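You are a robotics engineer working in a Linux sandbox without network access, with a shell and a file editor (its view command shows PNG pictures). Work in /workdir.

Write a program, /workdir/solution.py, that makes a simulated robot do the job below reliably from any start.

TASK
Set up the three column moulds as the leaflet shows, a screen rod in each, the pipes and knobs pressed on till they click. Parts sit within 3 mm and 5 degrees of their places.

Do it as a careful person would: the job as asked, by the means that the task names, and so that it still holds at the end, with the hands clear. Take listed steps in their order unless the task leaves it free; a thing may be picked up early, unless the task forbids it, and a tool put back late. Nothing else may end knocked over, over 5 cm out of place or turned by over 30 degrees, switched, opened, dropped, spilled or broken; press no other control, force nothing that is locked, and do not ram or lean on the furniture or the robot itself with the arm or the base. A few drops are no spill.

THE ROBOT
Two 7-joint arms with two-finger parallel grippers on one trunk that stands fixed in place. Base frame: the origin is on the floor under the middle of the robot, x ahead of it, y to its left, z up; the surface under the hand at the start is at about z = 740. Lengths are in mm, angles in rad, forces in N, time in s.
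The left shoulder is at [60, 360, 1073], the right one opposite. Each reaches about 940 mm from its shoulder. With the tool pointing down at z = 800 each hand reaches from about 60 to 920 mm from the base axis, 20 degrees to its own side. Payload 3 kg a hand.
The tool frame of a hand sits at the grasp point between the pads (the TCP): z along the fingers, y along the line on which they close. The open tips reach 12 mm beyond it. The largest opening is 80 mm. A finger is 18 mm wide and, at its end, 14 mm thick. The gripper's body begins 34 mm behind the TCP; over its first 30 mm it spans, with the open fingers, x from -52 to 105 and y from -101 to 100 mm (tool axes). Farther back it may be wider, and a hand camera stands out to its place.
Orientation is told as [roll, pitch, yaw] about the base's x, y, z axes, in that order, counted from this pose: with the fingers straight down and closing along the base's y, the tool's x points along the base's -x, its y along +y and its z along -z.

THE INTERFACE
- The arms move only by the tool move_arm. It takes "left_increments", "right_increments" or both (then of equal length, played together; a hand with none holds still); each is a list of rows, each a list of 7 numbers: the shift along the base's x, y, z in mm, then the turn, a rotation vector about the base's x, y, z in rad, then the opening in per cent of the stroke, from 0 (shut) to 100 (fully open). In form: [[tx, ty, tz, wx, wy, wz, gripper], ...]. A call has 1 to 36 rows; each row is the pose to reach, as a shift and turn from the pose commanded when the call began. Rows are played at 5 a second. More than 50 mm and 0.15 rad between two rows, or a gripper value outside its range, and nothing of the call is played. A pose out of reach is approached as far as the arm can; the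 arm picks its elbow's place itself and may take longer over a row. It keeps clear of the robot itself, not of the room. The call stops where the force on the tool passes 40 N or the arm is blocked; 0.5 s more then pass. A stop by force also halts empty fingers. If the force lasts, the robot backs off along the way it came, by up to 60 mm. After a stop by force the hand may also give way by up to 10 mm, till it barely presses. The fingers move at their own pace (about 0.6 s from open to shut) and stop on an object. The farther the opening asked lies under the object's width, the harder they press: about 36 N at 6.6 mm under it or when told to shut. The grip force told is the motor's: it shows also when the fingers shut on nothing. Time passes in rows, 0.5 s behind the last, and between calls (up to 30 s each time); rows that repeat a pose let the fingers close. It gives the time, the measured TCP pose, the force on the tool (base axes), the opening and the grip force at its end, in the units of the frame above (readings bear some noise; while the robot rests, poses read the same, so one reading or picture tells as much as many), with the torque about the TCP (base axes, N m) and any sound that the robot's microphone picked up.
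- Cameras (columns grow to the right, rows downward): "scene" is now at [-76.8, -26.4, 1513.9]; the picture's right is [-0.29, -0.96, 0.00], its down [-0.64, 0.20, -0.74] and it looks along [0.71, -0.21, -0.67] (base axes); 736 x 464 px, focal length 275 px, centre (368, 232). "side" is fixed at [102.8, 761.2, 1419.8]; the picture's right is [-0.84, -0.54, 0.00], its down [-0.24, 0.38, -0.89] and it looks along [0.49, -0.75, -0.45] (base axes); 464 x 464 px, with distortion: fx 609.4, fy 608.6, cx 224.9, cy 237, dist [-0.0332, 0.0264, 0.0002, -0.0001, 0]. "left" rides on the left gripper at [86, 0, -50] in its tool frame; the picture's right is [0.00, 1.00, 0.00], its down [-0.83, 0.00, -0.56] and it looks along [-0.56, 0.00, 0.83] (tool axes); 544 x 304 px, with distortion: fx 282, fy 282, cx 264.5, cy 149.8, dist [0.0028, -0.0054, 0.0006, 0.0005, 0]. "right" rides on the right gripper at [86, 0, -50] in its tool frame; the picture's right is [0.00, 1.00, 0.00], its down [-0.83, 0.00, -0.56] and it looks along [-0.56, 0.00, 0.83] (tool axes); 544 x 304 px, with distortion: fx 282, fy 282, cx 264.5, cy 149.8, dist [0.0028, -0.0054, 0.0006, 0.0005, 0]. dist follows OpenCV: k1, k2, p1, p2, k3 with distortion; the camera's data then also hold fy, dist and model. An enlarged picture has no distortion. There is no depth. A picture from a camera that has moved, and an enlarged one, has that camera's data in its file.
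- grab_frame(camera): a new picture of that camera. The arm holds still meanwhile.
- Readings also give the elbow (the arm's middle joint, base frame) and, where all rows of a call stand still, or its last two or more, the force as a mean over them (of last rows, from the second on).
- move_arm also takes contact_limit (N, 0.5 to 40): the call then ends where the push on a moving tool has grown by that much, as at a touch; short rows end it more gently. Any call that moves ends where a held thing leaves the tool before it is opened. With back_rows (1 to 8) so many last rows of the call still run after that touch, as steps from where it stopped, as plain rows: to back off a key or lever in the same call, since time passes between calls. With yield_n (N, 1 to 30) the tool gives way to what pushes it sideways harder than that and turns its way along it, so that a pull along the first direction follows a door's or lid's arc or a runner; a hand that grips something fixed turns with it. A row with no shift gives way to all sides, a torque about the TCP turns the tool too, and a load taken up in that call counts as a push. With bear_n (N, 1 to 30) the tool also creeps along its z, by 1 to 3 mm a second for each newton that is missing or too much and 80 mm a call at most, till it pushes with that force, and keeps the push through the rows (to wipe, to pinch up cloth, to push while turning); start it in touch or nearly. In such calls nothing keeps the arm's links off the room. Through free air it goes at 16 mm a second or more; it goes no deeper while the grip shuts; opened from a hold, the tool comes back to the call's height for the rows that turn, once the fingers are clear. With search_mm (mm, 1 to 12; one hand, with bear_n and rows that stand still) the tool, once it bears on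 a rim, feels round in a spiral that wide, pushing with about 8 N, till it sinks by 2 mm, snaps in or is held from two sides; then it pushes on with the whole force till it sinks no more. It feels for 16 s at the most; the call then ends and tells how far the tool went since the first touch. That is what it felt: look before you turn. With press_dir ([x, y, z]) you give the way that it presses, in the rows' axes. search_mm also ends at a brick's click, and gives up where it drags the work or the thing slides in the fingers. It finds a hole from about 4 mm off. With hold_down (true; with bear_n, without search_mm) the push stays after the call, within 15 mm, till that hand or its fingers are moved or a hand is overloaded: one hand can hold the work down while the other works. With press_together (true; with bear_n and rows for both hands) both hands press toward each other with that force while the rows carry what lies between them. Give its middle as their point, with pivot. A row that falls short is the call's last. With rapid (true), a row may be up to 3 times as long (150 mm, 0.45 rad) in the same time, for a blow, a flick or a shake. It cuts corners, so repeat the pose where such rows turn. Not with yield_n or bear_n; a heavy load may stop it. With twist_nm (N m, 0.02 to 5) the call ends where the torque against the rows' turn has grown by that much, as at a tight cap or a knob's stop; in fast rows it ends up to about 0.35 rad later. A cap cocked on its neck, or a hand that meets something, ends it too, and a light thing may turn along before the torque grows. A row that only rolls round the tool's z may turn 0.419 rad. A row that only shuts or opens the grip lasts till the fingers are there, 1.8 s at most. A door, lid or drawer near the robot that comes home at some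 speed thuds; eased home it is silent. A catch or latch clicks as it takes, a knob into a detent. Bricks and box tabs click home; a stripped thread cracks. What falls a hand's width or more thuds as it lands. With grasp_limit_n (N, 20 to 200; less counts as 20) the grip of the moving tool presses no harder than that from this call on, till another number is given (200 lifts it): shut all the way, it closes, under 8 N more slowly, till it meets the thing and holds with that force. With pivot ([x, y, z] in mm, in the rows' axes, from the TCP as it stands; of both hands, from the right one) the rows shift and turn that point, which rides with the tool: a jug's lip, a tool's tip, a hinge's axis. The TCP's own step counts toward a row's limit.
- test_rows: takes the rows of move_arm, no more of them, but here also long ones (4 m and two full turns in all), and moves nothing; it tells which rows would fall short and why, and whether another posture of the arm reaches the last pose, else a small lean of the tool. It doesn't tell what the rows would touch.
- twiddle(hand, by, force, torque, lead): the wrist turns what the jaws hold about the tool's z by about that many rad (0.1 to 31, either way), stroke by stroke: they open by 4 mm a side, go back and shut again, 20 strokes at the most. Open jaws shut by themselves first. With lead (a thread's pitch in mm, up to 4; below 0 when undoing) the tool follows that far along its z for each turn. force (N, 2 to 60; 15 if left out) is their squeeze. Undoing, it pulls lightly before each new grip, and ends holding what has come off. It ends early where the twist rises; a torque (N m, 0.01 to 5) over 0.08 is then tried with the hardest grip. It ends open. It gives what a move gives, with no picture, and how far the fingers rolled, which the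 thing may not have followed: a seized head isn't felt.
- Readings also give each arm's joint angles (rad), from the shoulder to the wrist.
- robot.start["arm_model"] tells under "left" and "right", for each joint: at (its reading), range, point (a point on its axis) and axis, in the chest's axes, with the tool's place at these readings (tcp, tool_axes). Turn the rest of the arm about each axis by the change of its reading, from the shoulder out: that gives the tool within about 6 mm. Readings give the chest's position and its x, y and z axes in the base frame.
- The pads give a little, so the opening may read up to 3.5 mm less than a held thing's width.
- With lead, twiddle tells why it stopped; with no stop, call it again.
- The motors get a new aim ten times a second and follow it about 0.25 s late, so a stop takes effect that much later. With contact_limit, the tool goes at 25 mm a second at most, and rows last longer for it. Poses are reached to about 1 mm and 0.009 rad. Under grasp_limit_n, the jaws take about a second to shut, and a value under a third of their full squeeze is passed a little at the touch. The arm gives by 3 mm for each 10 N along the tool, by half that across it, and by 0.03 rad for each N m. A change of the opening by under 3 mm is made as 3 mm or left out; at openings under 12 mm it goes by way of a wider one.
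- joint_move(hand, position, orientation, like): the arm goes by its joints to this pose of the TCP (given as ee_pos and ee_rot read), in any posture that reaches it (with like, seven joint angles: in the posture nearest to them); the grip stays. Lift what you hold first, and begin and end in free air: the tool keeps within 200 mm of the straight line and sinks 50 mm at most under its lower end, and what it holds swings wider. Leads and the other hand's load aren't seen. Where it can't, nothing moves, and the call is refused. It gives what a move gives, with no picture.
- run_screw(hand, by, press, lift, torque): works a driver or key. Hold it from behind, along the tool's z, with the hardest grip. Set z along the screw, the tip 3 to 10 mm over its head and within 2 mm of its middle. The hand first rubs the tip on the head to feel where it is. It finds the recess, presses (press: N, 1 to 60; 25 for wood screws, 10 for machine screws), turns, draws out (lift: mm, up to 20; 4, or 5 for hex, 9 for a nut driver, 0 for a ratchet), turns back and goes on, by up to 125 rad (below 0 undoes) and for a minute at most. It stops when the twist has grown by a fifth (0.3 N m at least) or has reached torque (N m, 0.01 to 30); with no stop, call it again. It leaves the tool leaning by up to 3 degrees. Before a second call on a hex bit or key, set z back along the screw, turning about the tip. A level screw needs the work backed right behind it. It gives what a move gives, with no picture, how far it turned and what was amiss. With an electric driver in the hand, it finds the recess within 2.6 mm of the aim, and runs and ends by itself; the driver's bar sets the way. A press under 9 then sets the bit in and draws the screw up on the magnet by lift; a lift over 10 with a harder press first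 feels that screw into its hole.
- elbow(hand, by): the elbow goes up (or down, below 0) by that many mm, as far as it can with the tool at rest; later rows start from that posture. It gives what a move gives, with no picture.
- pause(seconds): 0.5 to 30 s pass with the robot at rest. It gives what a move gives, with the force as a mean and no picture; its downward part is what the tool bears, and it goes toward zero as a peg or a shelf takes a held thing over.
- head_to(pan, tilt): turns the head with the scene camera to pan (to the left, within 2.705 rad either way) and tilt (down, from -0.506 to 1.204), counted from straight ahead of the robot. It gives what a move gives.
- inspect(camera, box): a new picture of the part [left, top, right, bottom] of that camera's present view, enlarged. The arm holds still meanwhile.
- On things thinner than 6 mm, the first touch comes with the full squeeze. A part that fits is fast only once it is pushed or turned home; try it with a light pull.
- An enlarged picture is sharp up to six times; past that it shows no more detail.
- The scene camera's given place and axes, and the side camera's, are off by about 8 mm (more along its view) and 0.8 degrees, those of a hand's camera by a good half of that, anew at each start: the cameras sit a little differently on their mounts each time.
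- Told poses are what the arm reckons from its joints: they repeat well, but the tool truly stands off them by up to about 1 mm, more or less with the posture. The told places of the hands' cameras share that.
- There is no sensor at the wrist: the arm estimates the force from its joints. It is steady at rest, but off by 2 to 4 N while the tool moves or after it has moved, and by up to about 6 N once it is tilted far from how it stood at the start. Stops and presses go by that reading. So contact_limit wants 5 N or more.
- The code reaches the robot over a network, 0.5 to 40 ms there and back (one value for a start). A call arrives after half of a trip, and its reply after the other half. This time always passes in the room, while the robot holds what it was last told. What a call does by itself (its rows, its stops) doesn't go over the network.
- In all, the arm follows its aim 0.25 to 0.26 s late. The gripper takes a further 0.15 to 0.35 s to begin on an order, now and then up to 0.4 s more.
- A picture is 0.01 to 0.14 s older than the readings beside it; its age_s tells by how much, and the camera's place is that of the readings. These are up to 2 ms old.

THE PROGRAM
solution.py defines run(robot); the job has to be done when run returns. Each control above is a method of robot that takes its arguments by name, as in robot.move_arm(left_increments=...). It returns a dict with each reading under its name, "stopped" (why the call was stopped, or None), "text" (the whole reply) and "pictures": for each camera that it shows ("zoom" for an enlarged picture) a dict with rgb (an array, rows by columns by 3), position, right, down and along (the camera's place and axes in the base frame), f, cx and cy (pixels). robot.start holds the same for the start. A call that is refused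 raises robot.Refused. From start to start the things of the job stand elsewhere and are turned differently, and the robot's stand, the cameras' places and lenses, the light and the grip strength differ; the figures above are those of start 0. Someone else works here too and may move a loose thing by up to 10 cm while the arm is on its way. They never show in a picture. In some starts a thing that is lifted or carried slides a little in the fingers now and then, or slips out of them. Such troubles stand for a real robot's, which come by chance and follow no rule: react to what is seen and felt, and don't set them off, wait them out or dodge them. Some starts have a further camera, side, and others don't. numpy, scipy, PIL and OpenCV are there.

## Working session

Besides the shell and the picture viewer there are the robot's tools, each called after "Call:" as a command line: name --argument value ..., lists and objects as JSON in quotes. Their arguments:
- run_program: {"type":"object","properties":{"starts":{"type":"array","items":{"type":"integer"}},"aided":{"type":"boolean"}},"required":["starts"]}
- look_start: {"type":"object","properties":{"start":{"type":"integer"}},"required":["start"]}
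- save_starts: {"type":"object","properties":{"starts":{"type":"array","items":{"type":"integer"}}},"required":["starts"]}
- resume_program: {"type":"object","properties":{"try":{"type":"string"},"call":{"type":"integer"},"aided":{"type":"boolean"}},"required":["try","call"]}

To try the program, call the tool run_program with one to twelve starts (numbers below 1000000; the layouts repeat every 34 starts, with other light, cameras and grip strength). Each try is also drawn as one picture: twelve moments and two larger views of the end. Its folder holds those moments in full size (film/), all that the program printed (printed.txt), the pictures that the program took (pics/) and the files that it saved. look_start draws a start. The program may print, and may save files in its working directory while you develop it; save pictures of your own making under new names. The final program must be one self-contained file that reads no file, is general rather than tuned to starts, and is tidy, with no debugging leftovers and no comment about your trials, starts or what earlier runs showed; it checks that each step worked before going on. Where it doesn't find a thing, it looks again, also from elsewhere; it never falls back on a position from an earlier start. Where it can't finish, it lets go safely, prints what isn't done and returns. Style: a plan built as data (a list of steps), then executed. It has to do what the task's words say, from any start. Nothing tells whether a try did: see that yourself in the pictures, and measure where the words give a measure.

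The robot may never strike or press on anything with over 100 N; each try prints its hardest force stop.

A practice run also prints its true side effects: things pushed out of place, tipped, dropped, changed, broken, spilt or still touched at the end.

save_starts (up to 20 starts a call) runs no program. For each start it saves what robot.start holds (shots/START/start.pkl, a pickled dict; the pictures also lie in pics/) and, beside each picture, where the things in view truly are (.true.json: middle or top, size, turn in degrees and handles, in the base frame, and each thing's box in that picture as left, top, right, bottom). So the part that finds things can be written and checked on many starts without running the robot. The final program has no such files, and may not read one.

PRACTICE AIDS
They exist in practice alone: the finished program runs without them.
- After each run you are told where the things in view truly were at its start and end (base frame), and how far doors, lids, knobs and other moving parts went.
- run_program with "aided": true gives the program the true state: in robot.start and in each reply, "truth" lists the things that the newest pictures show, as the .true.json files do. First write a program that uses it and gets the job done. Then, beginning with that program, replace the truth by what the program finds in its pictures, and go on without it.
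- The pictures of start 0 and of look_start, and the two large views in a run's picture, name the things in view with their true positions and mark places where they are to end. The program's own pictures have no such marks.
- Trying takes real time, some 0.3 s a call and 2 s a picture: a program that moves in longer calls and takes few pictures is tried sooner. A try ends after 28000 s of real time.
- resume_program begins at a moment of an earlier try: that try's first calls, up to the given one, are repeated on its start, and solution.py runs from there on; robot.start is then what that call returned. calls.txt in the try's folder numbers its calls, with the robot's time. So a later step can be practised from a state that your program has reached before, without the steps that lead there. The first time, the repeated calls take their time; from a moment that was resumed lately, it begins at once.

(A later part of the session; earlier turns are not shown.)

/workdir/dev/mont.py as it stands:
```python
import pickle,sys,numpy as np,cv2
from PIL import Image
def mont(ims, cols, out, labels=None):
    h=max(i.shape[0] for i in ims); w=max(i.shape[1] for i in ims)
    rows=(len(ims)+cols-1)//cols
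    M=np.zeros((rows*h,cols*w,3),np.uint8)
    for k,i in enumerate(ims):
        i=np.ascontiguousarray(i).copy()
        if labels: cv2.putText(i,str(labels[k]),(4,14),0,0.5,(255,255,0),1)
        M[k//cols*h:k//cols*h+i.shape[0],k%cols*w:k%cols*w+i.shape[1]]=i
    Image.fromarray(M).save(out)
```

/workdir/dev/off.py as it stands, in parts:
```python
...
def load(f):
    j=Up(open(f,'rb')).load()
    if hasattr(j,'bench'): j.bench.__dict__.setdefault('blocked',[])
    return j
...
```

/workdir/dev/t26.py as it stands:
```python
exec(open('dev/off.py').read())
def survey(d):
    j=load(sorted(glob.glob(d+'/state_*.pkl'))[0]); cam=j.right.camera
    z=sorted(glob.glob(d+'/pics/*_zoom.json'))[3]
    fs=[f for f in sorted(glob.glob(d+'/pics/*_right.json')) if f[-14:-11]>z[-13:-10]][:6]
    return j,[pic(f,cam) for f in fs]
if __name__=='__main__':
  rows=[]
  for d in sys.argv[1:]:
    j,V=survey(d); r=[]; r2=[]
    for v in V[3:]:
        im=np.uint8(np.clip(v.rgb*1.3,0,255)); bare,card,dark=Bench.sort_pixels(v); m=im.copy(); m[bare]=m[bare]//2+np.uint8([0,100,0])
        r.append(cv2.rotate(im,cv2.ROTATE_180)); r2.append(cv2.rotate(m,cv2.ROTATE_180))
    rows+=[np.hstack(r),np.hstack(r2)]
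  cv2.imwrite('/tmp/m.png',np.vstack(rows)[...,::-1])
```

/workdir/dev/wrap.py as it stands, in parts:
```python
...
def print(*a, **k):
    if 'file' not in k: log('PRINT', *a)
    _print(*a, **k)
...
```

Call:
run_program --starts '[249,32,33]' --aided true

```text
start 249: the program ran to its end; ended at 571 s after 371 calls; force stops 0; side effects: none; picture: runs/044_start249/film.png
truly, at the start (base frame, mm): foot bung middle [636.0, 33.0, 757.0], turned -92.0 degrees; flower screen rod middle [612.0, -456.0, 811.0], turned -69.0 degrees; guide lid middle [654.0, -614.0, 750.0], turned -90.0 degrees; foot bung middle [738.0, -11.0, 757.0], turned -93.0 degrees; flower screen rod middle [716.0, -515.0, 811.0], turned -100.0 degrees; guide lid middle [731.0, -635.0, 750.0], turned -94.0 degrees; foot bung middle [869.0, -6.0, 757.0], turned -109.0 degrees; flower screen rod middle [846.0, -482.0, 811.0], turned -109.0 degrees; guide lid middle [817.0, -659.0, 750.0], turned -107.0 degrees; pipe yoke middle [739.0, -312.0, 745.0], turned -80.0 degrees; mould pipe middle [595.0, -133.0, 795.0], turned -1.0 degrees; pull knob middle [609.0, -233.0, 751.0], turned -16.0 degrees; mould pipe middle [670.0, -107.0, 795.0], turned 16.0 degrees; pull knob middle [653.0, -240.0, 751.0], turned -1.0 degrees; mould pipe middle [882.0, -104.0, 795.0], turned 3.0 degrees; pull knob middle [645.0, -363.0, 751.0], turned -21.0 degrees
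truly, at the end (base frame, mm): foot bung middle [825.0, -230.0, 765.0], turned -102.0 degrees; flower screen rod middle [825.0, -230.0, 853.0], turned -53.0 degrees; guide lid middle [825.0, -230.0, 882.0], turned -34.0 degrees; foot bung middle [825.0, -310.0, 765.0], turned -120.0 degrees; flower screen rod middle [825.0, -311.0, 853.0], turned -84.0 degrees; guide lid middle [826.0, -311.0, 882.0], turned -41.0 degrees; foot bung middle [825.0, -389.0, 765.0], turned -106.0 degrees; flower screen rod middle [825.0, -390.0, 853.0], turned -51.0 degrees; guide lid middle [825.0, -390.0, 882.0], turned -124.0 degrees; pipe yoke middle [825.0, -311.0, 835.0], turned -90.0 degrees; mould pipe middle [825.0, -310.0, 825.0], turned 29.0 degrees; pull knob middle [825.0, -390.0, 923.0], turned -33.0 degrees; mould pipe middle [825.0, -230.0, 825.0], turned 39.0 degrees; pull knob middle [825.0, -311.0, 923.0], turned 3.0 degrees; mould pipe middle [825.0, -389.0, 825.0], turned 40.0 degrees; pull knob middle [825.0, -230.0, 923.0], turned -15.0 degrees
Trying again, as a part is not where it was.
END placed 16 real 985 s cpu 45

start 32: the program ran to its end; ended at 596 s after 379 calls; force stops 0; side effects: none; picture: runs/044_start32/film.png
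truly, at the start (base frame, mm): foot bung middle [631.0, 45.0, 757.0], turned -103.0 degrees; flower screen rod middle [604.0, -494.0, 811.0], turned -94.0 degrees; guide lid middle [617.0, -635.0, 750.0], turned -124.0 degrees; foot bung middle [722.0, 22.0, 757.0], turned -81.0 degrees; flower screen rod middle [759.0, -516.0, 811.0], turned -88.0 degrees; guide lid middle [713.0, -655.0, 750.0], turned -81.0 degrees; foot bung middle [841.0, -26.0, 757.0], turned -102.0 degrees; flower screen rod middle [828.0, -554.0, 811.0], turned -82.0 degrees; guide lid middle [862.0, -645.0, 750.0], turned -68.0 degrees; pipe yoke middle [703.0, -319.0, 745.0], turned -97.0 degrees; mould pipe middle [631.0, -44.0, 795.0], turned 5.0 degrees; pull knob middle [597.0, -256.0, 751.0], turned 18.0 degrees; mould pipe middle [635.0, -116.0, 795.0], turned -3.0 degrees; pull knob middle [605.0, -202.0, 751.0], turned -28.0 degrees; mould pipe middle [801.0, -103.0, 795.0], turned 11.0 degrees; pull knob middle [616.0, -377.0, 751.0], turned 14.0 degrees
truly, at the end (base frame, mm): foot bung middle [824.0, -231.0, 765.0], turned 167.0 degrees; flower screen rod middle [824.0, -231.0, 853.0], turned -71.0 degrees; guide lid middle [825.0, -231.0, 882.0], turned -66.0 degrees; foot bung middle [825.0, -310.0, 765.0], turned -67.0 degrees; guide lid middle [824.0, -310.0, 882.0], turned -27.0 degrees; foot bung middle [825.0, -390.0, 765.0], turned 153.0 degrees; flower screen rod middle [823.0, -389.0, 853.0], turned -67.0 degrees; guide lid middle [824.0, -390.0, 882.0], turned -105.0 degrees; pipe yoke middle [824.0, -310.0, 835.0], turned -90.0 degrees; mould pipe middle [825.0, -310.0, 825.0], turned -6.0 degrees; pull knob middle [823.0, -389.0, 923.0], turned 6.0 degrees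; mould pipe middle [825.0, -390.0, 825.0], turned -51.0 degrees; pull knob middle [824.0, -310.0, 923.0], turned -83.0 degrees; mould pipe middle [824.0, -231.0, 825.0], turned 28.0 degrees; pull knob middle [824.0, -231.0, 923.0], turned 24.0 degrees; brown mailer front wall middle [620.0, 470.0, 741.0], turned to 0.0 degrees (shut 90.0, open 0.0)
truly, parts that move: brown mailer front wall turns from 90 (shut) to 0 (open) degrees: 0 at the start, 0 to 0 on the way, 0 at the end
Trying again, as a part is not where it was.
END placed 16 real 1033 s cpu 72

start 33: the program ran to its end; ended at 617 s after 407 calls; force stops 0; side effects: none; picture: runs/044_start33/film.png
truly, at the start (base frame, mm): foot bung middle [625.0, 0.0, 757.0], turned -86.0 degrees; flower screen rod middle [617.0, -483.0, 811.0], turned -116.0 degrees; guide lid middle [726.0, -699.0, 750.0], turned -70.0 degrees; foot bung middle [707.0, 28.0, 757.0], turned -88.0 degrees; flower screen rod middle [738.0, -490.0, 811.0], turned -91.0 degrees; guide lid middle [743.0, -608.0, 750.0], turned -84.0 degrees; foot bung middle [846.0, -17.0, 757.0], turned -102.0 degrees; flower screen rod middle [813.0, -487.0, 811.0], turned -99.0 degrees; guide lid middle [839.0, -634.0, 750.0], turned -77.0 degrees; pipe yoke middle [698.0, -301.0, 745.0], turned -90.0 degrees; mould pipe middle [606.0, -177.0, 795.0], turned -17.0 degrees; pull knob middle [614.0, -263.0, 751.0], turned 30.0 degrees; mould pipe middle [736.0, -93.0, 795.0], turned 31.0 degrees; pull knob middle [606.0, -325.0, 751.0], turned -15.0 degrees; mould pipe middle [849.0, -129.0, 795.0], turned 18.0 degrees; pull knob middle [588.0, -380.0, 751.0], turned 12.0 degrees
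truly, at the end (base frame, mm): foot bung middle [825.0, -231.0, 765.0], turned -66.0 degrees; flower screen rod middle [825.0, -230.0, 853.0], turned -95.0 degrees; guide lid middle [826.0, -390.0, 882.0], turned -50.0 degrees; foot bung middle [824.0, -310.0, 765.0], turned -119.0 degrees; flower screen rod middle [824.0, -311.0, 853.0], turned -89.0 degrees; guide lid middle [825.0, -230.0, 882.0], turned -79.0 degrees; foot bung middle [826.0, -390.0, 765.0], turned 134.0 degrees; flower screen rod middle [825.0, -391.0, 853.0], turned -174.0 degrees; guide lid middle [824.0, -311.0, 882.0], turned -21.0 degrees; pipe yoke middle [826.0, -310.0, 835.0], turned -90.0 degrees; mould pipe middle [826.0, -390.0, 825.0], turned -86.0 degrees; pull knob middle [825.0, -391.0, 923.0], turned 72.0 degrees; mould pipe middle [824.0, -310.0, 825.0], turned 64.0 degrees; pull knob middle [824.0, -311.0, 923.0], turned -53.0 degrees; mould pipe middle [825.0, -231.0, 825.0], turned 38.0 degrees; pull knob middle [825.0, -230.0, 923.0], turned 5.0 degrees
Trying again, as the yoke left the fingers.
END placed 16 real 1062 s cpu 61
```

```bash
cd /workdir && python - <<'EOF'
for s in (32,33):
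    L=[l.split() for l in open(f'runs/043_start{s}/calls.txt')]
    t0=0;out=[]
    for l in L:
        n,t,name=int(l[0]),float(l[1]),l[3]
        if name=='move_arm': out.append('%.1f'%(t-t0))
        elif name=='grab_frame': out.append(('\n' if out and not any('G' in o for o in out[-2:]) else '')+f'[{n}G]')
        elif name=='inspect': out.append(f'[{n}Z]')
        else: out.append(f'[{n}{name}]')
        t0=t
    print(s,' '.join(out))
EOF
cat > solution.py <<'EOF'
def run(robot):
    print(robot.start["text"])
EOF
```

```text
32 2.6 [2joint_move] 1.1 1.7 
[5G] 2.6 [7Z] 3.7 [9Z] 3.0 [11Z] 2.9 [13Z] 3.7 
[15G] 1.7 [17G] 2.1 [19G] 2.1 [21G] 1.7 [23G] 2.1 [25G] 16.4 [27G] 2.0 [29G] 1.0 1.9 2.0 5.4 [34Z] 1.2 0.9 0.9 0.9 1.2 1.5 2.3 [42Z] 4.4 
[44G] 2.1 [46G] 0.9 1.9 1.8 5.7 [51Z] 1.2 1.0 0.9 0.9 1.4 0.8 1.5 2.3 [60Z] 6.6 
[62G] 1.2 [64G] 1.2 2.7 1.5 5.0 [69Z] 1.4 1.1 1.5 1.7 3.7 
[75G] 2.0 [77G] 1.0 1.9 1.5 7.0 [82Z] 1.1 1.0 0.9 0.9 1.4 0.7 2.0 2.3 [91Z] 3.6 
[93G] 1.4 [95G] 1.0 2.5 1.5 5.0 [100Z] 1.6 0.9 0.9 0.9 1.5 0.8 0.9 0.9 0.9 0.9 0.9 1.5 1.4 [114Z] 2.1 
[116G] 1.3 [118G] 0.9 2.7 1.7 5.6 [123Z] 1.6 1.0 0.9 0.9 1.3 0.9 0.9 0.9 1.0 0.9 1.3 1.3 [136Z] 2.9 
[138G] 1.3 [140G] 1.0 2.7 1.5 5.6 [145Z] 1.6 0.9 0.9 0.9 1.6 1.1 0.9 1.0 0.9 0.9 0.9 0.9 1.5 1.4 [160Z] 3.3 
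[162G] 2.4 [164G] 1.0 1.9 1.5 4.1 [169Z] 1.2 1.1 1.0 1.2 2.5 4.1 
[176G] 2.3 [178G] 1.0 1.9 1.8 3.3 [183Z] 1.2 1.0 0.9 0.9 6.4 2.1 1.5 1.5 [192Z] 4.1 
[194G] 1.2 2.9 1.5 4.8 [199Z] 2.0 1.0 0.9 0.9 5.0 0.8 1.5 1.5 [208Z] 2.7 
[210G] 1.1 3.0 1.5 4.1 [215Z] 2.0 0.9 0.9 1.0 4.7 1.5 1.5 [223Z] 2.5 
[225G] 1.1 2.9 1.7 3.9 [230Z] 2.0 1.0 0.9 0.9 4.7 1.6 1.5 [238Z] 3.0 
[240G] 2.2 [242G] 0.9 1.9 1.7 5.0 [247Z] 1.2 0.9 1.0 0.9 3.0 1.5 1.1 [255Z] 3.9 
[257G] 2.1 [259G] 1.0 1.9 1.5 4.8 [264Z] 1.1 1.0 0.9 0.9 2.9 1.6 1.1 [272Z] 3.4 
[274G] 2.2 [276G] 0.9 1.9 1.5 4.0 [281Z] 1.2 1.0 0.9 0.9 2.9 1.5 1.2 [289Z] 2.7 
[291G] 2.2 [293G] 1.0 2.3 1.5 3.7 [298Z] 1.3 0.9 1.0 0.9 1.3 0.9 0.9 0.9 0.9 1.5 1.4 [310Z] 2.5 
[312G] 2.2 [314G] 0.9 2.4 1.5 3.9 [319Z] 1.3 1.0 0.9 0.9 1.3 0.9 1.0 0.9 1.0 0.9 1.3 1.3 [332Z] 2.3 
[334G] 2.2 [336G] 0.9 2.3 1.5 3.9 [341Z] 1.3 1.0 0.9 0.9 1.4 0.9 0.9 0.9 0.9 1.5 1.4 [353Z] 2.5
33 2.4 1.5 2.5 
[4G] 3.4 [6Z] 3.4 [8Z] 2.9 [10Z] 3.0 [12Z] 4.0 
[14G] 1.7 [16G] 2.1 [18G] 1.9 [20G] 2.5 [22G] 2.7 [24G] 16.1 [26G] 2.2 [28G] 1.0 2.1 2.0 5.4 [33Z] 1.2 1.0 0.9 0.9 1.2 1.6 2.3 [41Z] 4.1 
[43G] 2.1 [45G] 1.0 1.9 2.0 5.6 [50Z] 1.2 0.9 1.0 0.9 1.1 1.5 2.4 [58Z] 6.2 
[60G] 1.3 [62G] 1.0 2.5 1.5 4.9 [67Z] 1.5 1.1 2.0 1.7 3.3 
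[73G] 2.0 [75G] 1.0 1.9 1.3 7.4 [80Z] 1.2 1.0 0.9 0.9 1.2 1.5 2.3 [88Z] 3.8 
[90G] 1.3 [92G] 1.0 2.6 1.5 4.8 [97Z] 1.5 1.0 0.9 1.0 1.5 0.7 0.9 0.9 1.0 0.9 0.9 1.6 1.3 [111Z] 2.3 
[113G] 1.3 [115G] 1.0 2.7 2.1 5.3 [120Z] 1.6 0.9 1.0 0.9 1.6 1.2 0.9 0.9 0.9 1.0 0.9 1.3 1.3 [134Z] 3.1 
[136G] 1.3 [138G] 1.0 2.5 1.7 5.8 [143Z] 1.6 1.0 0.9 1.0 1.5 0.7 0.9 0.9 1.0 0.9 0.9 1.3 1.4 [157Z] 3.5 
[159G] 2.4 [161G] 1.0 1.9 1.5 4.8 [166Z] 1.2 1.1 2.0 2.5 4.0 
[172G] 2.3 [174G] 1.0 2.0 1.5 3.5 [179Z] 1.3 1.0 0.9 0.9 6.2 2.1 1.5 1.6 [188Z] 3.9 
[190G] 1.1 3.0 1.5 5.6 [195Z] 1.9 1.0 0.9 1.0 5.0 1.5 1.6 [203Z] 3.0 
[205G] 1.1 2.9 1.6 4.1 [210Z] 2.0 1.0 0.9 0.9 4.8 1.5 1.5 [218Z] 4.1 
[220G] 1.1 3.1 1.5 5.2 [225Z] 1.9 1.0 0.9 0.9 4.8 1.5 1.5 [233Z] 2.8 
[235G] 2.3 [237G] 0.9 2.0 1.5 4.8 [242Z] 1.2 1.0 0.9 0.9 3.0 1.3 1.1 [250Z] 4.1 
[252G] 2.2 [254G] 1.0 1.9 1.5 4.4 [259Z] 1.2 1.0 0.9 0.9 2.9 1.4 1.1 [267Z] 4.6 
[269G] 2.1 [271G] 1.0 1.9 2.1 4.1 [276Z] 1.2 1.0 0.9 0.9 2.9 1.6 1.1 [284Z] 4.3 
[286G] 2.2 [288G] 0.9 2.3 1.6 3.8 [293Z] 1.3 0.9 1.0 0.9 1.6 0.7 1.0 0.9 0.9 0.9 1.6 1.3 [306Z] 3.0 
[308G] 2.2 [310G] 1.0 2.3 1.3 3.8 [315Z] 1.3 0.9 1.0 0.9 1.3 0.9 1.0 0.9 0.9 1.5 1.4 [327Z] 5.1 
[329G] 2.2 14.2 2.7 
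[333G] 1.8 [335G] 2.2 [337G] 3.8 3.7 0.9 
[341G] 1.7 [343Z] 2.1 [345Z] 2.2 0.9 [348Z] 3.1 
[350G] 2.9 0.9 [353Z] 2.2 [355Z] 2.1 [357Z] 4.6 [359Z] 2.2 [361Z] 2.2 [363Z] 2.7 
[365G] 2.1 0.9 [368Z] 2.1 0.9 [371Z] 2.2 0.9 [374Z] 3.2 0.9 
[377G] 2.2 0.9 [380Z] 2.2 0.9 [383Z] 2.2 [385Z] 3.3 0.9 
[388G] 2.2 [390G] 0.9 2.3 1.6 4.5 0.9 [396Z] 1.4 0.9 0.9 1.0 1.3 0.9 0.9 1.0 0.9 0.9 1.5 1.4 [409Z] 2.3
```

Call:
resume_program --try "043_start249" --call 78

```text
start 249: the program ran to its end; ended at 134 s after 0 calls; force stops 0; side effects: none; picture: runs/045_start249/film.png
truly, at the start (base frame, mm): foot bung middle [636.0, 33.0, 757.0], turned -92.0 degrees; flower screen rod middle [612.0, -456.0, 811.0], turned -69.0 degrees; guide lid middle [654.0, -614.0, 750.0], turned -90.0 degrees; foot bung middle [738.0, -11.0, 757.0], turned -93.0 degrees; flower screen rod middle [716.0, -515.0, 811.0], turned -100.0 degrees; guide lid middle [731.0, -635.0, 750.0], turned -94.0 degrees; foot bung middle [869.0, -6.0, 757.0], turned -109.0 degrees; flower screen rod middle [846.0, -482.0, 811.0], turned -109.0 degrees; guide lid middle [817.0, -659.0, 750.0], turned -107.0 degrees; pipe yoke middle [739.0, -312.0, 745.0], turned -80.0 degrees; mould pipe middle [595.0, -133.0, 795.0], turned -1.0 degrees; pull knob middle [609.0, -233.0, 751.0], turned -16.0 degrees; mould pipe middle [670.0, -107.0, 795.0], turned 16.0 degrees; pull knob middle [653.0, -240.0, 751.0], turned -1.0 degrees; mould pipe middle [882.0, -104.0, 795.0], turned 3.0 degrees; pull knob middle [645.0, -363.0, 751.0], turned -21.0 degrees
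truly, at the end (base frame, mm): foot bung middle [825.0, -230.0, 765.0], turned -104.0 degrees; flower screen rod middle [612.0, -456.0, 811.0], turned -69.0 degrees; guide lid middle [654.0, -614.0, 750.0], turned -90.0 degrees; foot bung middle [825.0, -310.0, 765.0], turned -147.0 degrees; flower screen rod middle [716.0, -515.0, 811.0], turned -100.0 degrees; guide lid middle [731.0, -635.0, 750.0], turned -94.0 degrees; foot bung middle [600.0, -16.0, 757.0], turned -114.0 degrees; flower screen rod middle [846.0, -482.0, 811.0], turned -109.0 degrees; guide lid middle [817.0, -659.0, 750.0], turned -107.0 degrees; pipe yoke middle [739.0, -312.0, 745.0], turned -80.0 degrees; mould pipe middle [595.0, -133.0, 795.0], turned -1.0 degrees; pull knob middle [609.0, -233.0, 751.0], turned -16.0 degrees; mould pipe middle [670.0, -107.0, 795.0], turned 16.0 degrees; pull knob middle [653.0, -240.0, 751.0], turned -1.0 degrees; mould pipe middle [882.0, -104.0, 795.0], turned 3.0 degrees; pull knob middle [645.0, -363.0, 751.0], turned -21.0 degrees
t: 134.5
left_ee_pos: [576.0, 51.3, 940.9]
left_ee_rot: [0.007, 0.522, -3.129]
left_force: [1.1, 1.8, -2.6]
left_ft_torque: [-0.11, -0.11, -0.08]
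left_gripper_width: 62.4
left_gripper_force: 0.0
left_joint angles: [1.234, 0.672, -0.805, 1.642, -2.85, -0.569, 0.454]
left_elbow: [196.1, 151.9, 1285.1]
left hand out of reach, approached as far as the arm can: row 5 (row 5: joint 5, 6 at its end (1 is at the shoulder); short by 12.0 mm and 0.105 rad)
right_ee_pos: [500.3, -480.1, 1079.7]
right_ee_rot: [0.002, 0.0, 0.003]
right_force: [0.4, 0.0, 1.3]
right_ft_torque: [-0.14, 0.09, -0.16]
right_gripper_width: 61.5
right_gripper_force: 0.0
right_joint angles: [-0.347, -0.279, 0.075, 2.353, 0.026, 1.068, -0.291]
right_elbow: [53.9, -350.9, 1399.0]
left joints allow a turn about the tool's z of: [4.014, -1.745]
chest position: [0.0, 0.3, 1073.0]
chest axes: [[1.0, 0.0, 0.0], [0.0, 1.0, -0.0001], [0.0, 0.0001, 1.0]]
head pan, tilt: [-0.264, 0.723]
```

```bash
cd /workdir && cat > solution.py <<'EOF'
def show(r):
    print("\n".join(l for l in r["text"].splitlines() if l.startswith(("t:", "left", "stop"))), "\n")
def run(robot):
    show(robot.start)
    show(robot.move_arm(left_increments=[[0, 0, 0, 0, 0, 0, 78]] * 2))
    try:
        show(robot.joint_move(hand="left", position=[450, 430, 1100], orientation=[0, 0, 0], like=[-0.25, -0.3, 0.0, 2.4, 0.0, 1.1, -0.25]))
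    except robot.Refused as e:
        print("refused", e)
EOF
ls runs/043_start33/pics/*.png | tail -28 | xargs -n1 basename | tr '\n' ' '; ls runs/043_start33/film
```

```text
368_zoom.png 370_right.png 374_left.png 376_left.png 379_left.png 383_right.png 385_zoom.png 387_zoom.png 390_zoom.png 392_right.png 395_zoom.png 397_zoom.png 399_zoom.png 402_zoom.png 404_zoom.png 406_zoom.png 408_right.png 411_zoom.png 414_zoom.png 417_zoom.png 420_right.png 423_zoom.png 426_zoom.png 428_zoom.png 432_right.png 434_right.png 440_zoom.png 453_zoom.png 00_0s.png
01_25s.png
02_63s.png
03_89s.png
04_117s.png
05_156s.png
06_204s.png
07_255s.png
08_318s.png
09_396s.png
10_495s.png
11_616s.png
```

Call:
resume_program --try "043_start249" --call 83

```text
start 249: the program ran to its end; ended at 145 s after 2 calls; force stops 0; side effects: none; picture: runs/046_start249/film.png
truly, at the start (base frame, mm): foot bung middle [636.0, 33.0, 757.0], turned -92.0 degrees; flower screen rod middle [612.0, -456.0, 811.0], turned -69.0 degrees; guide lid middle [654.0, -614.0, 750.0], turned -90.0 degrees; foot bung middle [738.0, -11.0, 757.0], turned -93.0 degrees; flower screen rod middle [716.0, -515.0, 811.0], turned -100.0 degrees; guide lid middle [731.0, -635.0, 750.0], turned -94.0 degrees; foot bung middle [869.0, -6.0, 757.0], turned -109.0 degrees; flower screen rod middle [846.0, -482.0, 811.0], turned -109.0 degrees; guide lid middle [817.0, -659.0, 750.0], turned -107.0 degrees; pipe yoke middle [739.0, -312.0, 745.0], turned -80.0 degrees; mould pipe middle [595.0, -133.0, 795.0], turned -1.0 degrees; pull knob middle [609.0, -233.0, 751.0], turned -16.0 degrees; mould pipe middle [670.0, -107.0, 795.0], turned 16.0 degrees; pull knob middle [653.0, -240.0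, 751.0], turned -1.0 degrees; mould pipe middle [882.0, -104.0, 795.0], turned 3.0 degrees; pull knob middle [645.0, -363.0, 751.0], turned -21.0 degrees
truly, at the end (base frame, mm): foot bung middle [825.0, -230.0, 765.0], turned -104.0 degrees; flower screen rod middle [612.0, -456.0, 811.0], turned -69.0 degrees; guide lid middle [654.0, -614.0, 750.0], turned -90.0 degrees; foot bung middle [825.0, -310.0, 765.0], turned -147.0 degrees; flower screen rod middle [716.0, -515.0, 811.0], turned -100.0 degrees; guide lid middle [731.0, -635.0, 750.0], turned -94.0 degrees; foot bung middle [600.0, -16.0, 757.0], turned -114.0 degrees; flower screen rod middle [846.0, -482.0, 811.0], turned -109.0 degrees; guide lid middle [817.0, -659.0, 750.0], turned -107.0 degrees; pipe yoke middle [739.0, -312.0, 745.0], turned -80.0 degrees; mould pipe middle [595.0, -133.0, 795.0], turned -1.0 degrees; pull knob middle [609.0, -233.0, 751.0], turned -16.0 degrees; mould pipe middle [670.0, -107.0, 795.0], turned 16.0 degrees; pull knob middle [653.0, -240.0, 751.0], turned -1.0 degrees; mould pipe middle [882.0, -104.0, 795.0], turned 3.0 degrees; pull knob middle [645.0, -363.0, 751.0], turned -21.0 degrees
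t: 139.8
left_ee_pos: [562.0, 83.1, 957.0]
left_ee_rot: [0.063, 0.562, -2.859]
left_force: [0.9, 2.3, -1.9]
left_ft_torque: [-0.14, -0.18, -0.1]
left_gripper_width: 62.4
left_gripper_force: 0.0
left_joint angles: [1.405, 0.674, -1.005, 1.749, -2.845, -0.572, 0.688]
left_elbow: [167.1, 142.9, 1292.1]
left hand out of reach, approached as far as the arm can: row 1 (row 1: joint 5, 6 at its end (1 is at the shoulder); short by 8.0 mm and 0.07 rad)
left joints allow a turn about the tool's z of: [4.189, -1.396] 

t: 140.7
left_ee_pos: [562.1, 83.1, 956.9]
left_ee_rot: [0.061, 0.562, -2.861]
left_force: [1.0, 2.5, -2.1]
left_mean force: [0.99, 2.47, -2.08]
left_ft_torque: [-0.13, -0.16, -0.08]
left_gripper_width: 62.4
left_gripper_force: 0.0
left_joint angles: [1.407, 0.675, -1.005, 1.749, -2.845, -0.574, 0.688]
left_elbow: [167.1, 142.9, 1292.1]
left joints allow a turn about the tool's z of: [4.189, -1.396] 

t: 145.3
left_ee_pos: [449.8, 430.1, 1100.5]
left_ee_rot: [0.002, 0.0, 0.0]
left_force: [1.3, 0.9, 0.0]
left_ft_torque: [-0.12, -0.05, 0.02]
left_gripper_width: 62.4
left_gripper_force: 0.0
left_joint angles: [-0.211, -0.49, 0.03, 2.485, 0.012, 1.145, -0.188]
left_elbow: [-14.0, 341.9, 1391.0]
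```

```bash
cd /workdir && python - <<'EOF'
import cv2,json,numpy as np
d='runs/043_start33/pics/'
ims=[]
for n in ('368_zoom','370_right','374_left','379_left','383_right','432_right'):
    im=cv2.imread(d+n+'.png'); j=json.load(open(d+n+'.json')); print(n,j['position'],j['along'])
    im=cv2.resize(im,(680,380)); im=cv2.rotate(im,cv2.ROTATE_180); cv2.putText(im,n,(5,20),0,.7,(0,255,255),2); ims.append(im)
cv2.imwrite('/tmp/m.png',np.vstack([np.hstack(ims[i:i+2]) for i in (0,2,4)]))
EOF
cat > solution.py <<'EOF'
def run(robot):
    print(robot.start["text"])
EOF
grep -n "fetch right knob" -A4 runs/044_start33/log.txt | cut -c1-200
```

```text
368_zoom [740.3, -320.9, 1015.1] [0.5596, 0.077, -0.8251]
370_right [653.6, -26.6, 917.6] [0.2182, 0.8498, -0.4799]
374_left [527.7, 110.3, 1099.7] [0.4632, -0.3193, -0.8268]
379_left [693.6, 126.6, 992.7] [-0.046, -0.1748, -0.9835]
383_right [552.3, 122.1, 1100.8] [0.5658, 0.001, -0.8245]
432_right [530.3, -277.3, 960.2] [0.5592, 0.0882, -0.8243]
295: 340   533 fetch right knob [ 588.53 -380.06] lean 0.00 hold 23 0.0 final cost 8
296- 342   536       look q [-0.24  0.18  0.2   2.29 -0.06  0.67 -0.71]
297- 342   536    sight [0.57 0.12] 0.99 0.85 true[588.0, -380.0, 751.0] tilt 0 d=[1.1  0.05 0.  ]
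298- 344   539       look q [-0.2   0.45  0.14  2.28 -0.15  0.42 -0.64]
299- 344   539    sight [0.75 0.46] 0.85 0.95 true[588.0, -380.0, 751.0] tilt 0 d=[1.85 0.51 0.  ]
--
313: 361   560 fetch right knob [ 606.87 -325.03] lean 0.00 hold 23 0.0 final cost 8
314- 363   562       look q [-0.17  0.23  0.23  2.23 -0.08  0.68 -0.65]
315- 363   562    sight [0.28 0.05] 0.96 0.85 true[606.0, -325.0, 751.0] tilt 0 d=[1.15 0.02 0.  ]
316- 365   564       look q [-0.16  0.49  0.2   2.21 -0.2   0.46 -0.57]
317- 365   564    sight [0.49 0.46] 0.82 0.97 true[606.0, -325.0, 751.0] tilt 0 d=[1.64 0.48 0.  ]
--
331: 382   585 fetch right knob [ 615.72 -263.04] lean 0.00 hold 23 0.0 final cost 9
332- 384   588       look q [ 0.2   0.26 -0.02  2.19 -0.08  0.67  1.05]
333- 384   588    sight [-0.23 -0.8 ] 1.00 0.80 true[614.0, -263.0, 751.0] tilt 0 d=[ 1.03 -0.28  0.  ]
334- 386   590       look q [ 0.21  0.5  -0.03  2.18 -0.09  0.43  1.07]
335- 386   590    sight [0.37 0.38] 0.96 0.87 true[614.0, -263.0, 751.0] tilt 0 d=[1.4 0.1 0. ]
```

View /tmp/m.png

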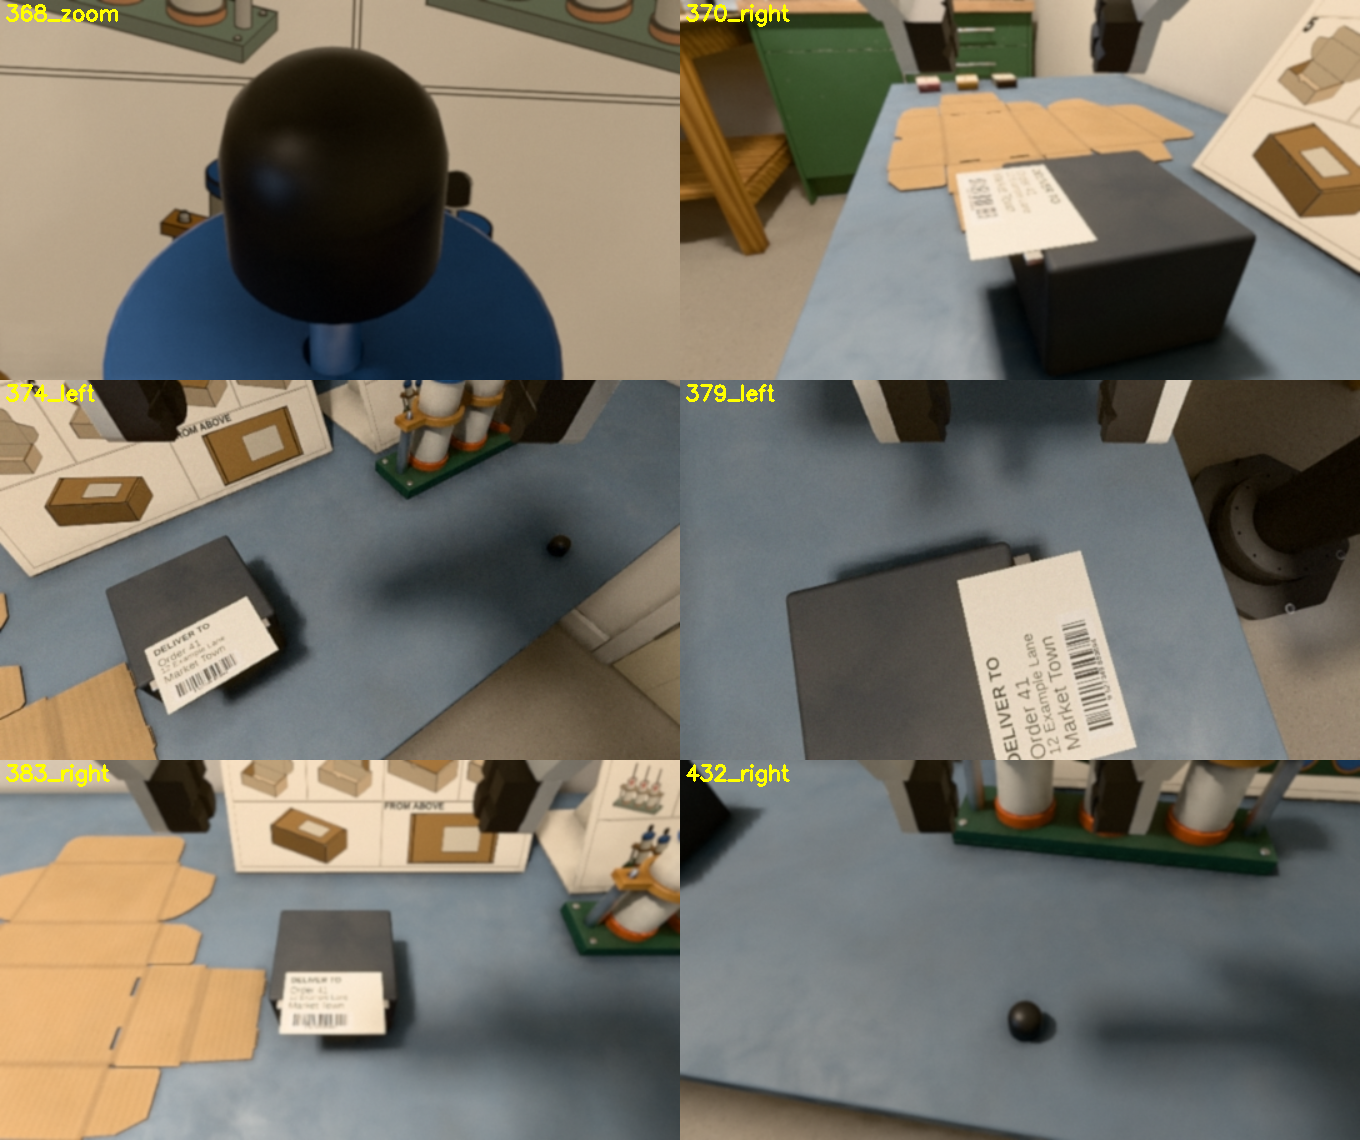

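Call:
resume_program --try "043_start33" --call 330

```text
start 33: the program ran to its end; ended at 503 s after 0 calls; force stops 1, the hardest at 41 N; side effects: parcel label feed is still touched; picture: runs/047_start33/film.png
truly, at the start (base frame, mm): foot bung middle [625.0, 0.0, 757.0], turned -86.0 degrees; flower screen rod middle [617.0, -483.0, 811.0], turned -116.0 degrees; guide lid middle [726.0, -699.0, 750.0], turned -70.0 degrees; foot bung middle [707.0, 28.0, 757.0], turned -88.0 degrees; flower screen rod middle [738.0, -490.0, 811.0], turned -91.0 degrees; guide lid middle [743.0, -608.0, 750.0], turned -84.0 degrees; foot bung middle [846.0, -17.0, 757.0], turned -102.0 degrees; flower screen rod middle [813.0, -487.0, 811.0], turned -99.0 degrees; guide lid middle [839.0, -634.0, 750.0], turned -77.0 degrees; pipe yoke middle [698.0, -301.0, 745.0], turned -90.0 degrees; mould pipe middle [606.0, -177.0, 795.0], turned -17.0 degrees; pull knob middle [614.0, -263.0, 751.0], turned 30.0 degrees; mould pipe middle [736.0, -93.0, 795.0], turned 31.0 degrees; pull knob middle [606.0, -325.0, 751.0], turned -15.0 degrees; mould pipe middle [849.0, -129.0, 795.0], turned 18.0 degrees; pull knob middle [588.0, -380.0, 751.0], turned 12.0 degrees
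truly, at the end (base frame, mm): foot bung middle [825.0, -230.0, 765.0], turned -64.0 degrees; flower screen rod middle [824.0, -230.0, 853.0], turned -95.0 degrees; guide lid middle [825.0, -389.0, 882.0], turned -49.0 degrees; foot bung middle [825.0, -309.0, 765.0], turned -119.0 degrees; flower screen rod middle [825.0, -309.0, 853.0], turned -89.0 degrees; guide lid middle [825.0, -230.0, 882.0], turned -86.0 degrees; foot bung middle [826.0, -390.0, 765.0], turned 138.0 degrees; flower screen rod middle [825.0, -389.0, 853.0], turned -173.0 degrees; guide lid middle [825.0, -309.0, 882.0], turned -25.0 degrees; pipe yoke middle [825.0, -309.0, 835.0], turned -90.0 degrees; mould pipe middle [825.0, -230.0, 825.0], turned 5.0 degrees; pull knob middle [614.0, -263.0, 751.0], turned 30.0 degrees; mould pipe middle [825.0, -309.0, 825.0], turned 77.0 degrees; pull knob middle [824.0, -230.0, 923.0], turned -46.0 degrees; mould pipe middle [826.0, -390.0, 825.0], turned -48.0 degrees; pull knob middle [825.0, -309.0, 923.0], turned 20.0 degrees
t: 502.7
left_ee_pos: [450.5, 429.9, 1099.5]
left_ee_rot: [0.0, 0.0, 0.0]
left_force: [1.7, 0.7, -0.1]
left_ft_torque: [-0.09, 0.13, -0.07]
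left_gripper_width: 80.0
left_gripper_force: 0.1
left_joint angles: [0.079, -0.499, -0.229, 2.484, -0.12, 1.148, -0.075]
left_elbow: [-18.9, 385.1, 1389.0]
right_ee_pos: [681.5, 67.7, 821.8]
right_ee_rot: [-0.035, -0.492, 1.33]
right_force: [-2.9, -2.0, 3.4]
right_ft_torque: [0.09, -0.32, -0.23]
right_gripper_width: 40.6
right_gripper_force: 0.1
right_joint angles: [0.169, 0.911, 0.473, 1.618, -0.014, 0.328, -0.901]
right_elbow: [344.0, -273.1, 1209.0]
right joints allow a turn about the tool's z of: [3.491, -3.316]
chest position: [-0.1, 0.1, 1072.9]
chest axes: [[1.0, 0.0, 0.0], [0.0, 1.0, 0.0], [0.0, 0.0, 1.0]]
head pan, tilt: [-0.218, 0.744]
stops so far: 1, the hardest at 41 N
stopped in row 8 (right hand): the force on the tool passed its limit at 41 N (the readings are from after the stop); the commanded pose is now the measured one
```

```bash
cd /workdir && cat dev/off.py dev/t34.py; cat build.py; grep -h " sight " runs/0[234]*_start*/log.txt | awk '{for(i=1;i<=NF;i++) if($i ~ /\]$/ && !f){f=i}; s=$(f+1); sh=$(f+2); f=0; if (s<0.45) print}' | cut -c1-150 | head -40
```

```text
import sys,pickle,time,glob,io; sys.path.insert(0,'dev')
from mont import mont
for _f in sorted(glob.glob('src/[a-y]_*.py')): exec(compile(open(_f).read(),_f,'exec'))
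np.set_printoptions(precision=2,suppress=True,linewidth=160)
SH={s.name:s for s in [*KIT,BASE]}; _Job=Job
class Up(pickle.Unpickler):
    def persistent_load(s,n): return None if n=='robot' else globals()[n[6:]] if n.startswith('class ') else SH[n]
def load(f):
    j=Up(open(f,'rb')).load()
    if hasattr(j,'bench'): j.bench.__dict__.setdefault('blocked',[])
    return j
def view(f):
    rgb,d,things,ld,held,truth=load(f); v=View.__new__(View); v.__dict__.update(d); v.rgb=np.float32(rgb)
    v.things,v.load,v.held,v.truth=things,ld,held,truth; return v
def draw(v,things,others=None,window=0.6,k=1):
    im=cv2.resize(np.uint8(v.rgb),None,fx=k,fy=k,interpolation=cv2.INTER_CUBIC)
    for t in things:
        e,_=v.edges(t,window,v.cover([o for o in (things if others is None else others) if o is not t]))
        if e is None: continue
        for u,w,g in zip(v.project(e.points),e.weights,e.gaps):
            cv2.circle(im,tuple(np.int32(((u+.5)*k-.5)*16)),10,(0,255,255) if w>.3 and abs(g)<window else (255,0,0),-1,cv2.LINE_AA,4)
    return cv2.rotate(im,cv2.ROTATE_180)
def six(p): return '%s %s'%(place_of(p),(turn_of(p)*1000).round())
import json
from PIL import Image
MOUNT=shift(*CAMERA_PLACE)@spin(y=-0.596)@spin(z=np.pi/2)
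def told(f):
    p=json.load(open(f)); ax=np.column_stack([p[n] for n in ('right','down','along')])
    return p,shift(*p['position'])@spin(*turn_of(ax))@inv(MOUNT)
def pic(f,camera,opening=80):
    p,tool=told(f); p['rgb']=np.array(Image.open(f[:-5]+'.png').convert('RGB'))
    return View(camera,p,tool,opening)
exec(open('dev/t26.py').read().split("if __name__")[0])
from multiprocessing import Pool
def comps(b):
    c=b.clutter; top=c[(c[:,2]==812)]; g=np.zeros((len(XS)//4+1,len(YS)//4+1),bool)
    hi={(p[0],p[1]) for p in c[c[:,2]>812]}
    for p in top:
        i,j=int((p[0]-XS[0])/8),int((p[1]-YS[0])/8)
        if (p[0],p[1]) not in hi and p[0]<875 and b.back[4*j]>500: g[i,j]=1
    L,n=ndimage.label(g); return ['x%d-%d y%d-%d'%(XS[0]+8*s[0].start,XS[0]+8*s[0].stop-8,YS[0]+8*s[1].start,YS[0]+8*s[1].stop-8) for s in ndimage.find_objects(L)]
def one(d):
    try: j,V=survey(d)
    except Exception as e: return None
    b=j.bench; nb=Bench(b.base); nb.things=b.things; nb.find_edges(V); nb.map_clutter(V)
    return '%s %s %s end %d back %s'%(d[5:].replace('_start','/'),j.right.camera.bench.astype(int),comps(nb),nb.right_end(),' '.join('%d'%nb.back[int((y-YS[0])/2)] for y in (-500,-300,0,150)))
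if __name__=='__main__':
  with Pool(2) as p: print('\n'.join(filter(None,p.map(one,sys.argv[1:]))))
"""build.py final | dev [steps=N] [state=FILE] [verbose=1] [keep=1] [extra=FILE]"""
import sys,glob,base64,zlib,re
o=dict(a.split('=') for a in sys.argv[2:])
s=''.join(open(f).read().strip('\n')+'\n\n\n' for f in sorted(glob.glob('src/[a-y]_*.py'))).rstrip('\n')+'\n'
if sys.argv[1]=='dev':
    st=base64.b64encode(zlib.compress(open(o['state'],'rb').read())).decode() if 'state' in o else None
    c0=int(re.findall(r'state_(\d+)',o['state'])[0]) if st else 0
    s+='\nSTEPS=%s; VERBOSE=%s; KEEP=%s; CALL0=%d; STATE=%r\n'%(o.get('steps'),o.get('verbose',0),o.get('keep',0),c0,st)+open('dev/wrap.py').read()
    if 'extra' in o: s+=open(o['extra']).read()
open('solution.py','w').write(s); compile(s,'solution.py','exec'); print(len(s.split('\n')),'lines')
 101   175    sight [0. 0.] 0.00 0.00 true[836.0, 17.0, 757.0] tilt 0 d=[0.2  1.73 0.  ]
  76   126    sight [0. 0.] 0.00 0.00 true[869.0, 22.0, 757.0] tilt 0 d=[ 0.69 -0.16  0.  ]
 238   367    sight [0. 0.] 0.21 0.42 true[820.0, -483.0, 811.0] tilt 0 d=[ 2.11 -0.32  0.  ]
 248   389    sight [-0.17 -0.47] 0.38 0.94 true[820.0, -483.0, 811.0] tilt 0 d=[ 0.27 -1.08  0.  ]
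  74   127    sight [0. 0.] 0.10 1.00 true[839.0, -3.0, 757.0] tilt 0 d=[-1.28  0.57  0.  ]
  64   100    sight [0. 0.] 0.00 0.00 true[833.0, -24.0, 757.0] tilt 0 d=[0.73 0.14 0.  ]
  70   110    sight [0. 0.] 0.00 0.00 true[833.0, -24.0, 757.0] tilt 0 d=[ 0.6  -1.07  0.  ]
  75   120    sight [0. 0.] 0.00 0.00 true[833.0, -24.0, 757.0] tilt 0 d=[ 0.38 -0.87  0.  ]
  81   129    sight [0. 0.] 0.00 0.00 true[833.0, -24.0, 757.0] tilt 0 d=[ 0.38 -1.26  0.  ]
  87   140    sight [0. 0.] 0.00 0.00 true[833.0, -24.0, 757.0] tilt 0 d=[ 0.37 -1.21  0.  ]
 107   173    sight [0. 0.] 0.00 0.00 true[833.0, -24.0, 757.0] tilt 0 d=[ 0.49 -1.03  0.  ]
 113   183    sight [0. 0.] 0.00 0.00 true[833.0, -24.0, 757.0] tilt 0 d=[ 0.39 -1.03  0.  ]
 119   193    sight [0. 0.] 0.00 0.00 true[833.0, -24.0, 757.0] tilt 0 d=[ 0.29 -0.89  0.  ]
 125   203    sight [0. 0.] 0.00 0.00 true[833.0, -24.0, 757.0] tilt 0 d=[ 0.25 -0.94  0.  ]
  72   116    sight [0. 0.] 0.13 1.00 true[836.0, 17.0, 757.0] tilt 0 d=[-0.39 -0.65  0.  ]
 240   365    sight [0.44 0.29] 0.44 1.00 true[834.0, -482.0, 811.0] tilt 0 d=[-0.56 -0.51  0.  ]
  59    91    sight [0. 0.] 0.19 0.23 true[839.0, -3.0, 757.0] tilt 0 d=[-0.9  -0.98  0.  ]
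  64   103    sight [0. 0.] 0.00 0.00 true[869.0, 22.0, 757.0] tilt 0 d=[0.01 0.31 0.  ]
 182   268    sight [ 0.24 -0.61] 0.44 0.85 true[696.0, -113.0, 745.0] tilt 0 d=[-0.32  0.63  0.  ]
 334   499    sight [0.11 0.04] 0.42 1.00 true[865.0, -595.0, 750.0] tilt 0 d=[-0.37  1.13  0.  ]
  25    41    sight [0. 0.] 0.00 0.00 true[631.0, -1.0, 757.0] tilt 0 d=[ 0.77 -0.78  0.  ]
  25    43    sight [0. 0.] 0.24 0.97 true[627.0, 11.0, 757.0] tilt 0 d=[-0.04  0.36  0.  ]
  87   144    sight [0. 0.] 0.07 0.40 true[869.0, -22.0, 757.0] tilt 0 d=[ 0.03 -1.56  0.  ]
  76   121    sight [0. 0.] 0.00 0.00 true[843.0, -2.0, 757.0] tilt 0 d=[ 0.5 -0.5  0. ]
  25    40    sight [0. 0.] 0.10 0.74 true[650.0, -11.0, 757.0] tilt 0 d=[0.63 1.38 0.  ]
 187   307    sight [-0.11  0.51] 0.44 0.84 true[671.0, -112.0, 745.0] tilt 0 d=[ 1.15 -0.4   0.  ]
 283   463    sight [0.13 0.14] 0.42 1.00 true[854.0, -636.0, 750.0] tilt 0 d=[ 0.94 -1.26  0.  ]
  88   159    sight [0. 0.] 0.08 1.00 true[869.0, -22.0, 757.0] tilt 0 d=[-0.08 -1.58  0.  ]
  60   100    sight [0. 0.] 0.00 0.00 true[843.0, -2.0, 757.0] tilt 0 d=[-0.5   0.37  0.  ]
 160   237    sight [0. 0.] 0.41 0.03 true[698.0, -305.0, 745.0] tilt 0 d=[-26.25  48.84   0.  ]
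 246   398    sight [-2.22 -1.1 ] 0.32 0.93 true[834.0, -482.0, 811.0] tilt 0 d=[ 0.1  -0.69  0.  ]
 228   362    sight [-0.43 -0.46] 0.40 0.83 true[846.0, -482.0, 811.0] tilt 0 d=[1.15 0.55 0.  ]
  26    47    sight [0. 0.] 0.06 1.00 true[621.0, 18.0, 757.0] tilt 0 d=[-1.51  0.23  0.  ]
  64   112    sight [0. 0.] 0.00 0.00 true[869.0, -6.0, 757.0] tilt 0 d=[ 0.06 -0.87  0.  ]
 306   510    sight [-0.45 -0.35] 0.33 1.00 true[846.0, -482.0, 811.0] tilt 0 d=[-0.77 -0.77  0.  ]
 242   391    sight [-1.64 -0.61] 0.34 1.00 true[846.0, -482.0, 811.0] tilt 0 d=[0.31 1.51 0.  ]
```

```bash
cd /workdir && cat dev/t26.py; ls runs | sed 's/_start.*//' | sort | uniq -c | tr '\n' ' '; du -sh runs
```

```text
exec(open('dev/off.py').read())
def survey(d):
    j=load(sorted(glob.glob(d+'/state_*.pkl'))[0]); cam=j.right.camera
    z=sorted(glob.glob(d+'/pics/*_zoom.json'))[3]
    fs=[f for f in sorted(glob.glob(d+'/pics/*_right.json')) if f[-14:-11]>z[-13:-10]][:6]
    return j,[pic(f,cam) for f in fs]
if __name__=='__main__':
  rows=[]
  for d in sys.argv[1:]:
    j,V=survey(d); r=[]; r2=[]
    for v in V[3:]:
        im=np.uint8(np.clip(v.rgb*1.3,0,255)); bare,card,dark=Bench.sort_pixels(v); m=im.copy(); m[bare]=m[bare]//2+np.uint8([0,100,0])
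        r.append(cv2.rotate(im,cv2.ROTATE_180)); r2.append(cv2.rotate(m,cv2.ROTATE_180))
    rows+=[np.hstack(r),np.hstack(r2)]
  cv2.imwrite('/tmp/m.png',np.vstack(rows)[...,::-1])
      1 002       1 003       1 004       1 005       8 006       1 007       1 008       1 009       4 010       8 011      12 012       1 013       2 014       2 015       1 016       1 017       1 018       2 019       1 020       1 021      12 022       1 023       3 024       2 025       1 026      12 027       1 028       3 029       2 030      12 031      10 032       3 033       1 034       9 041      12 042      12 043       3 044       1 045       1 046       1 047 6.5G	runs
```

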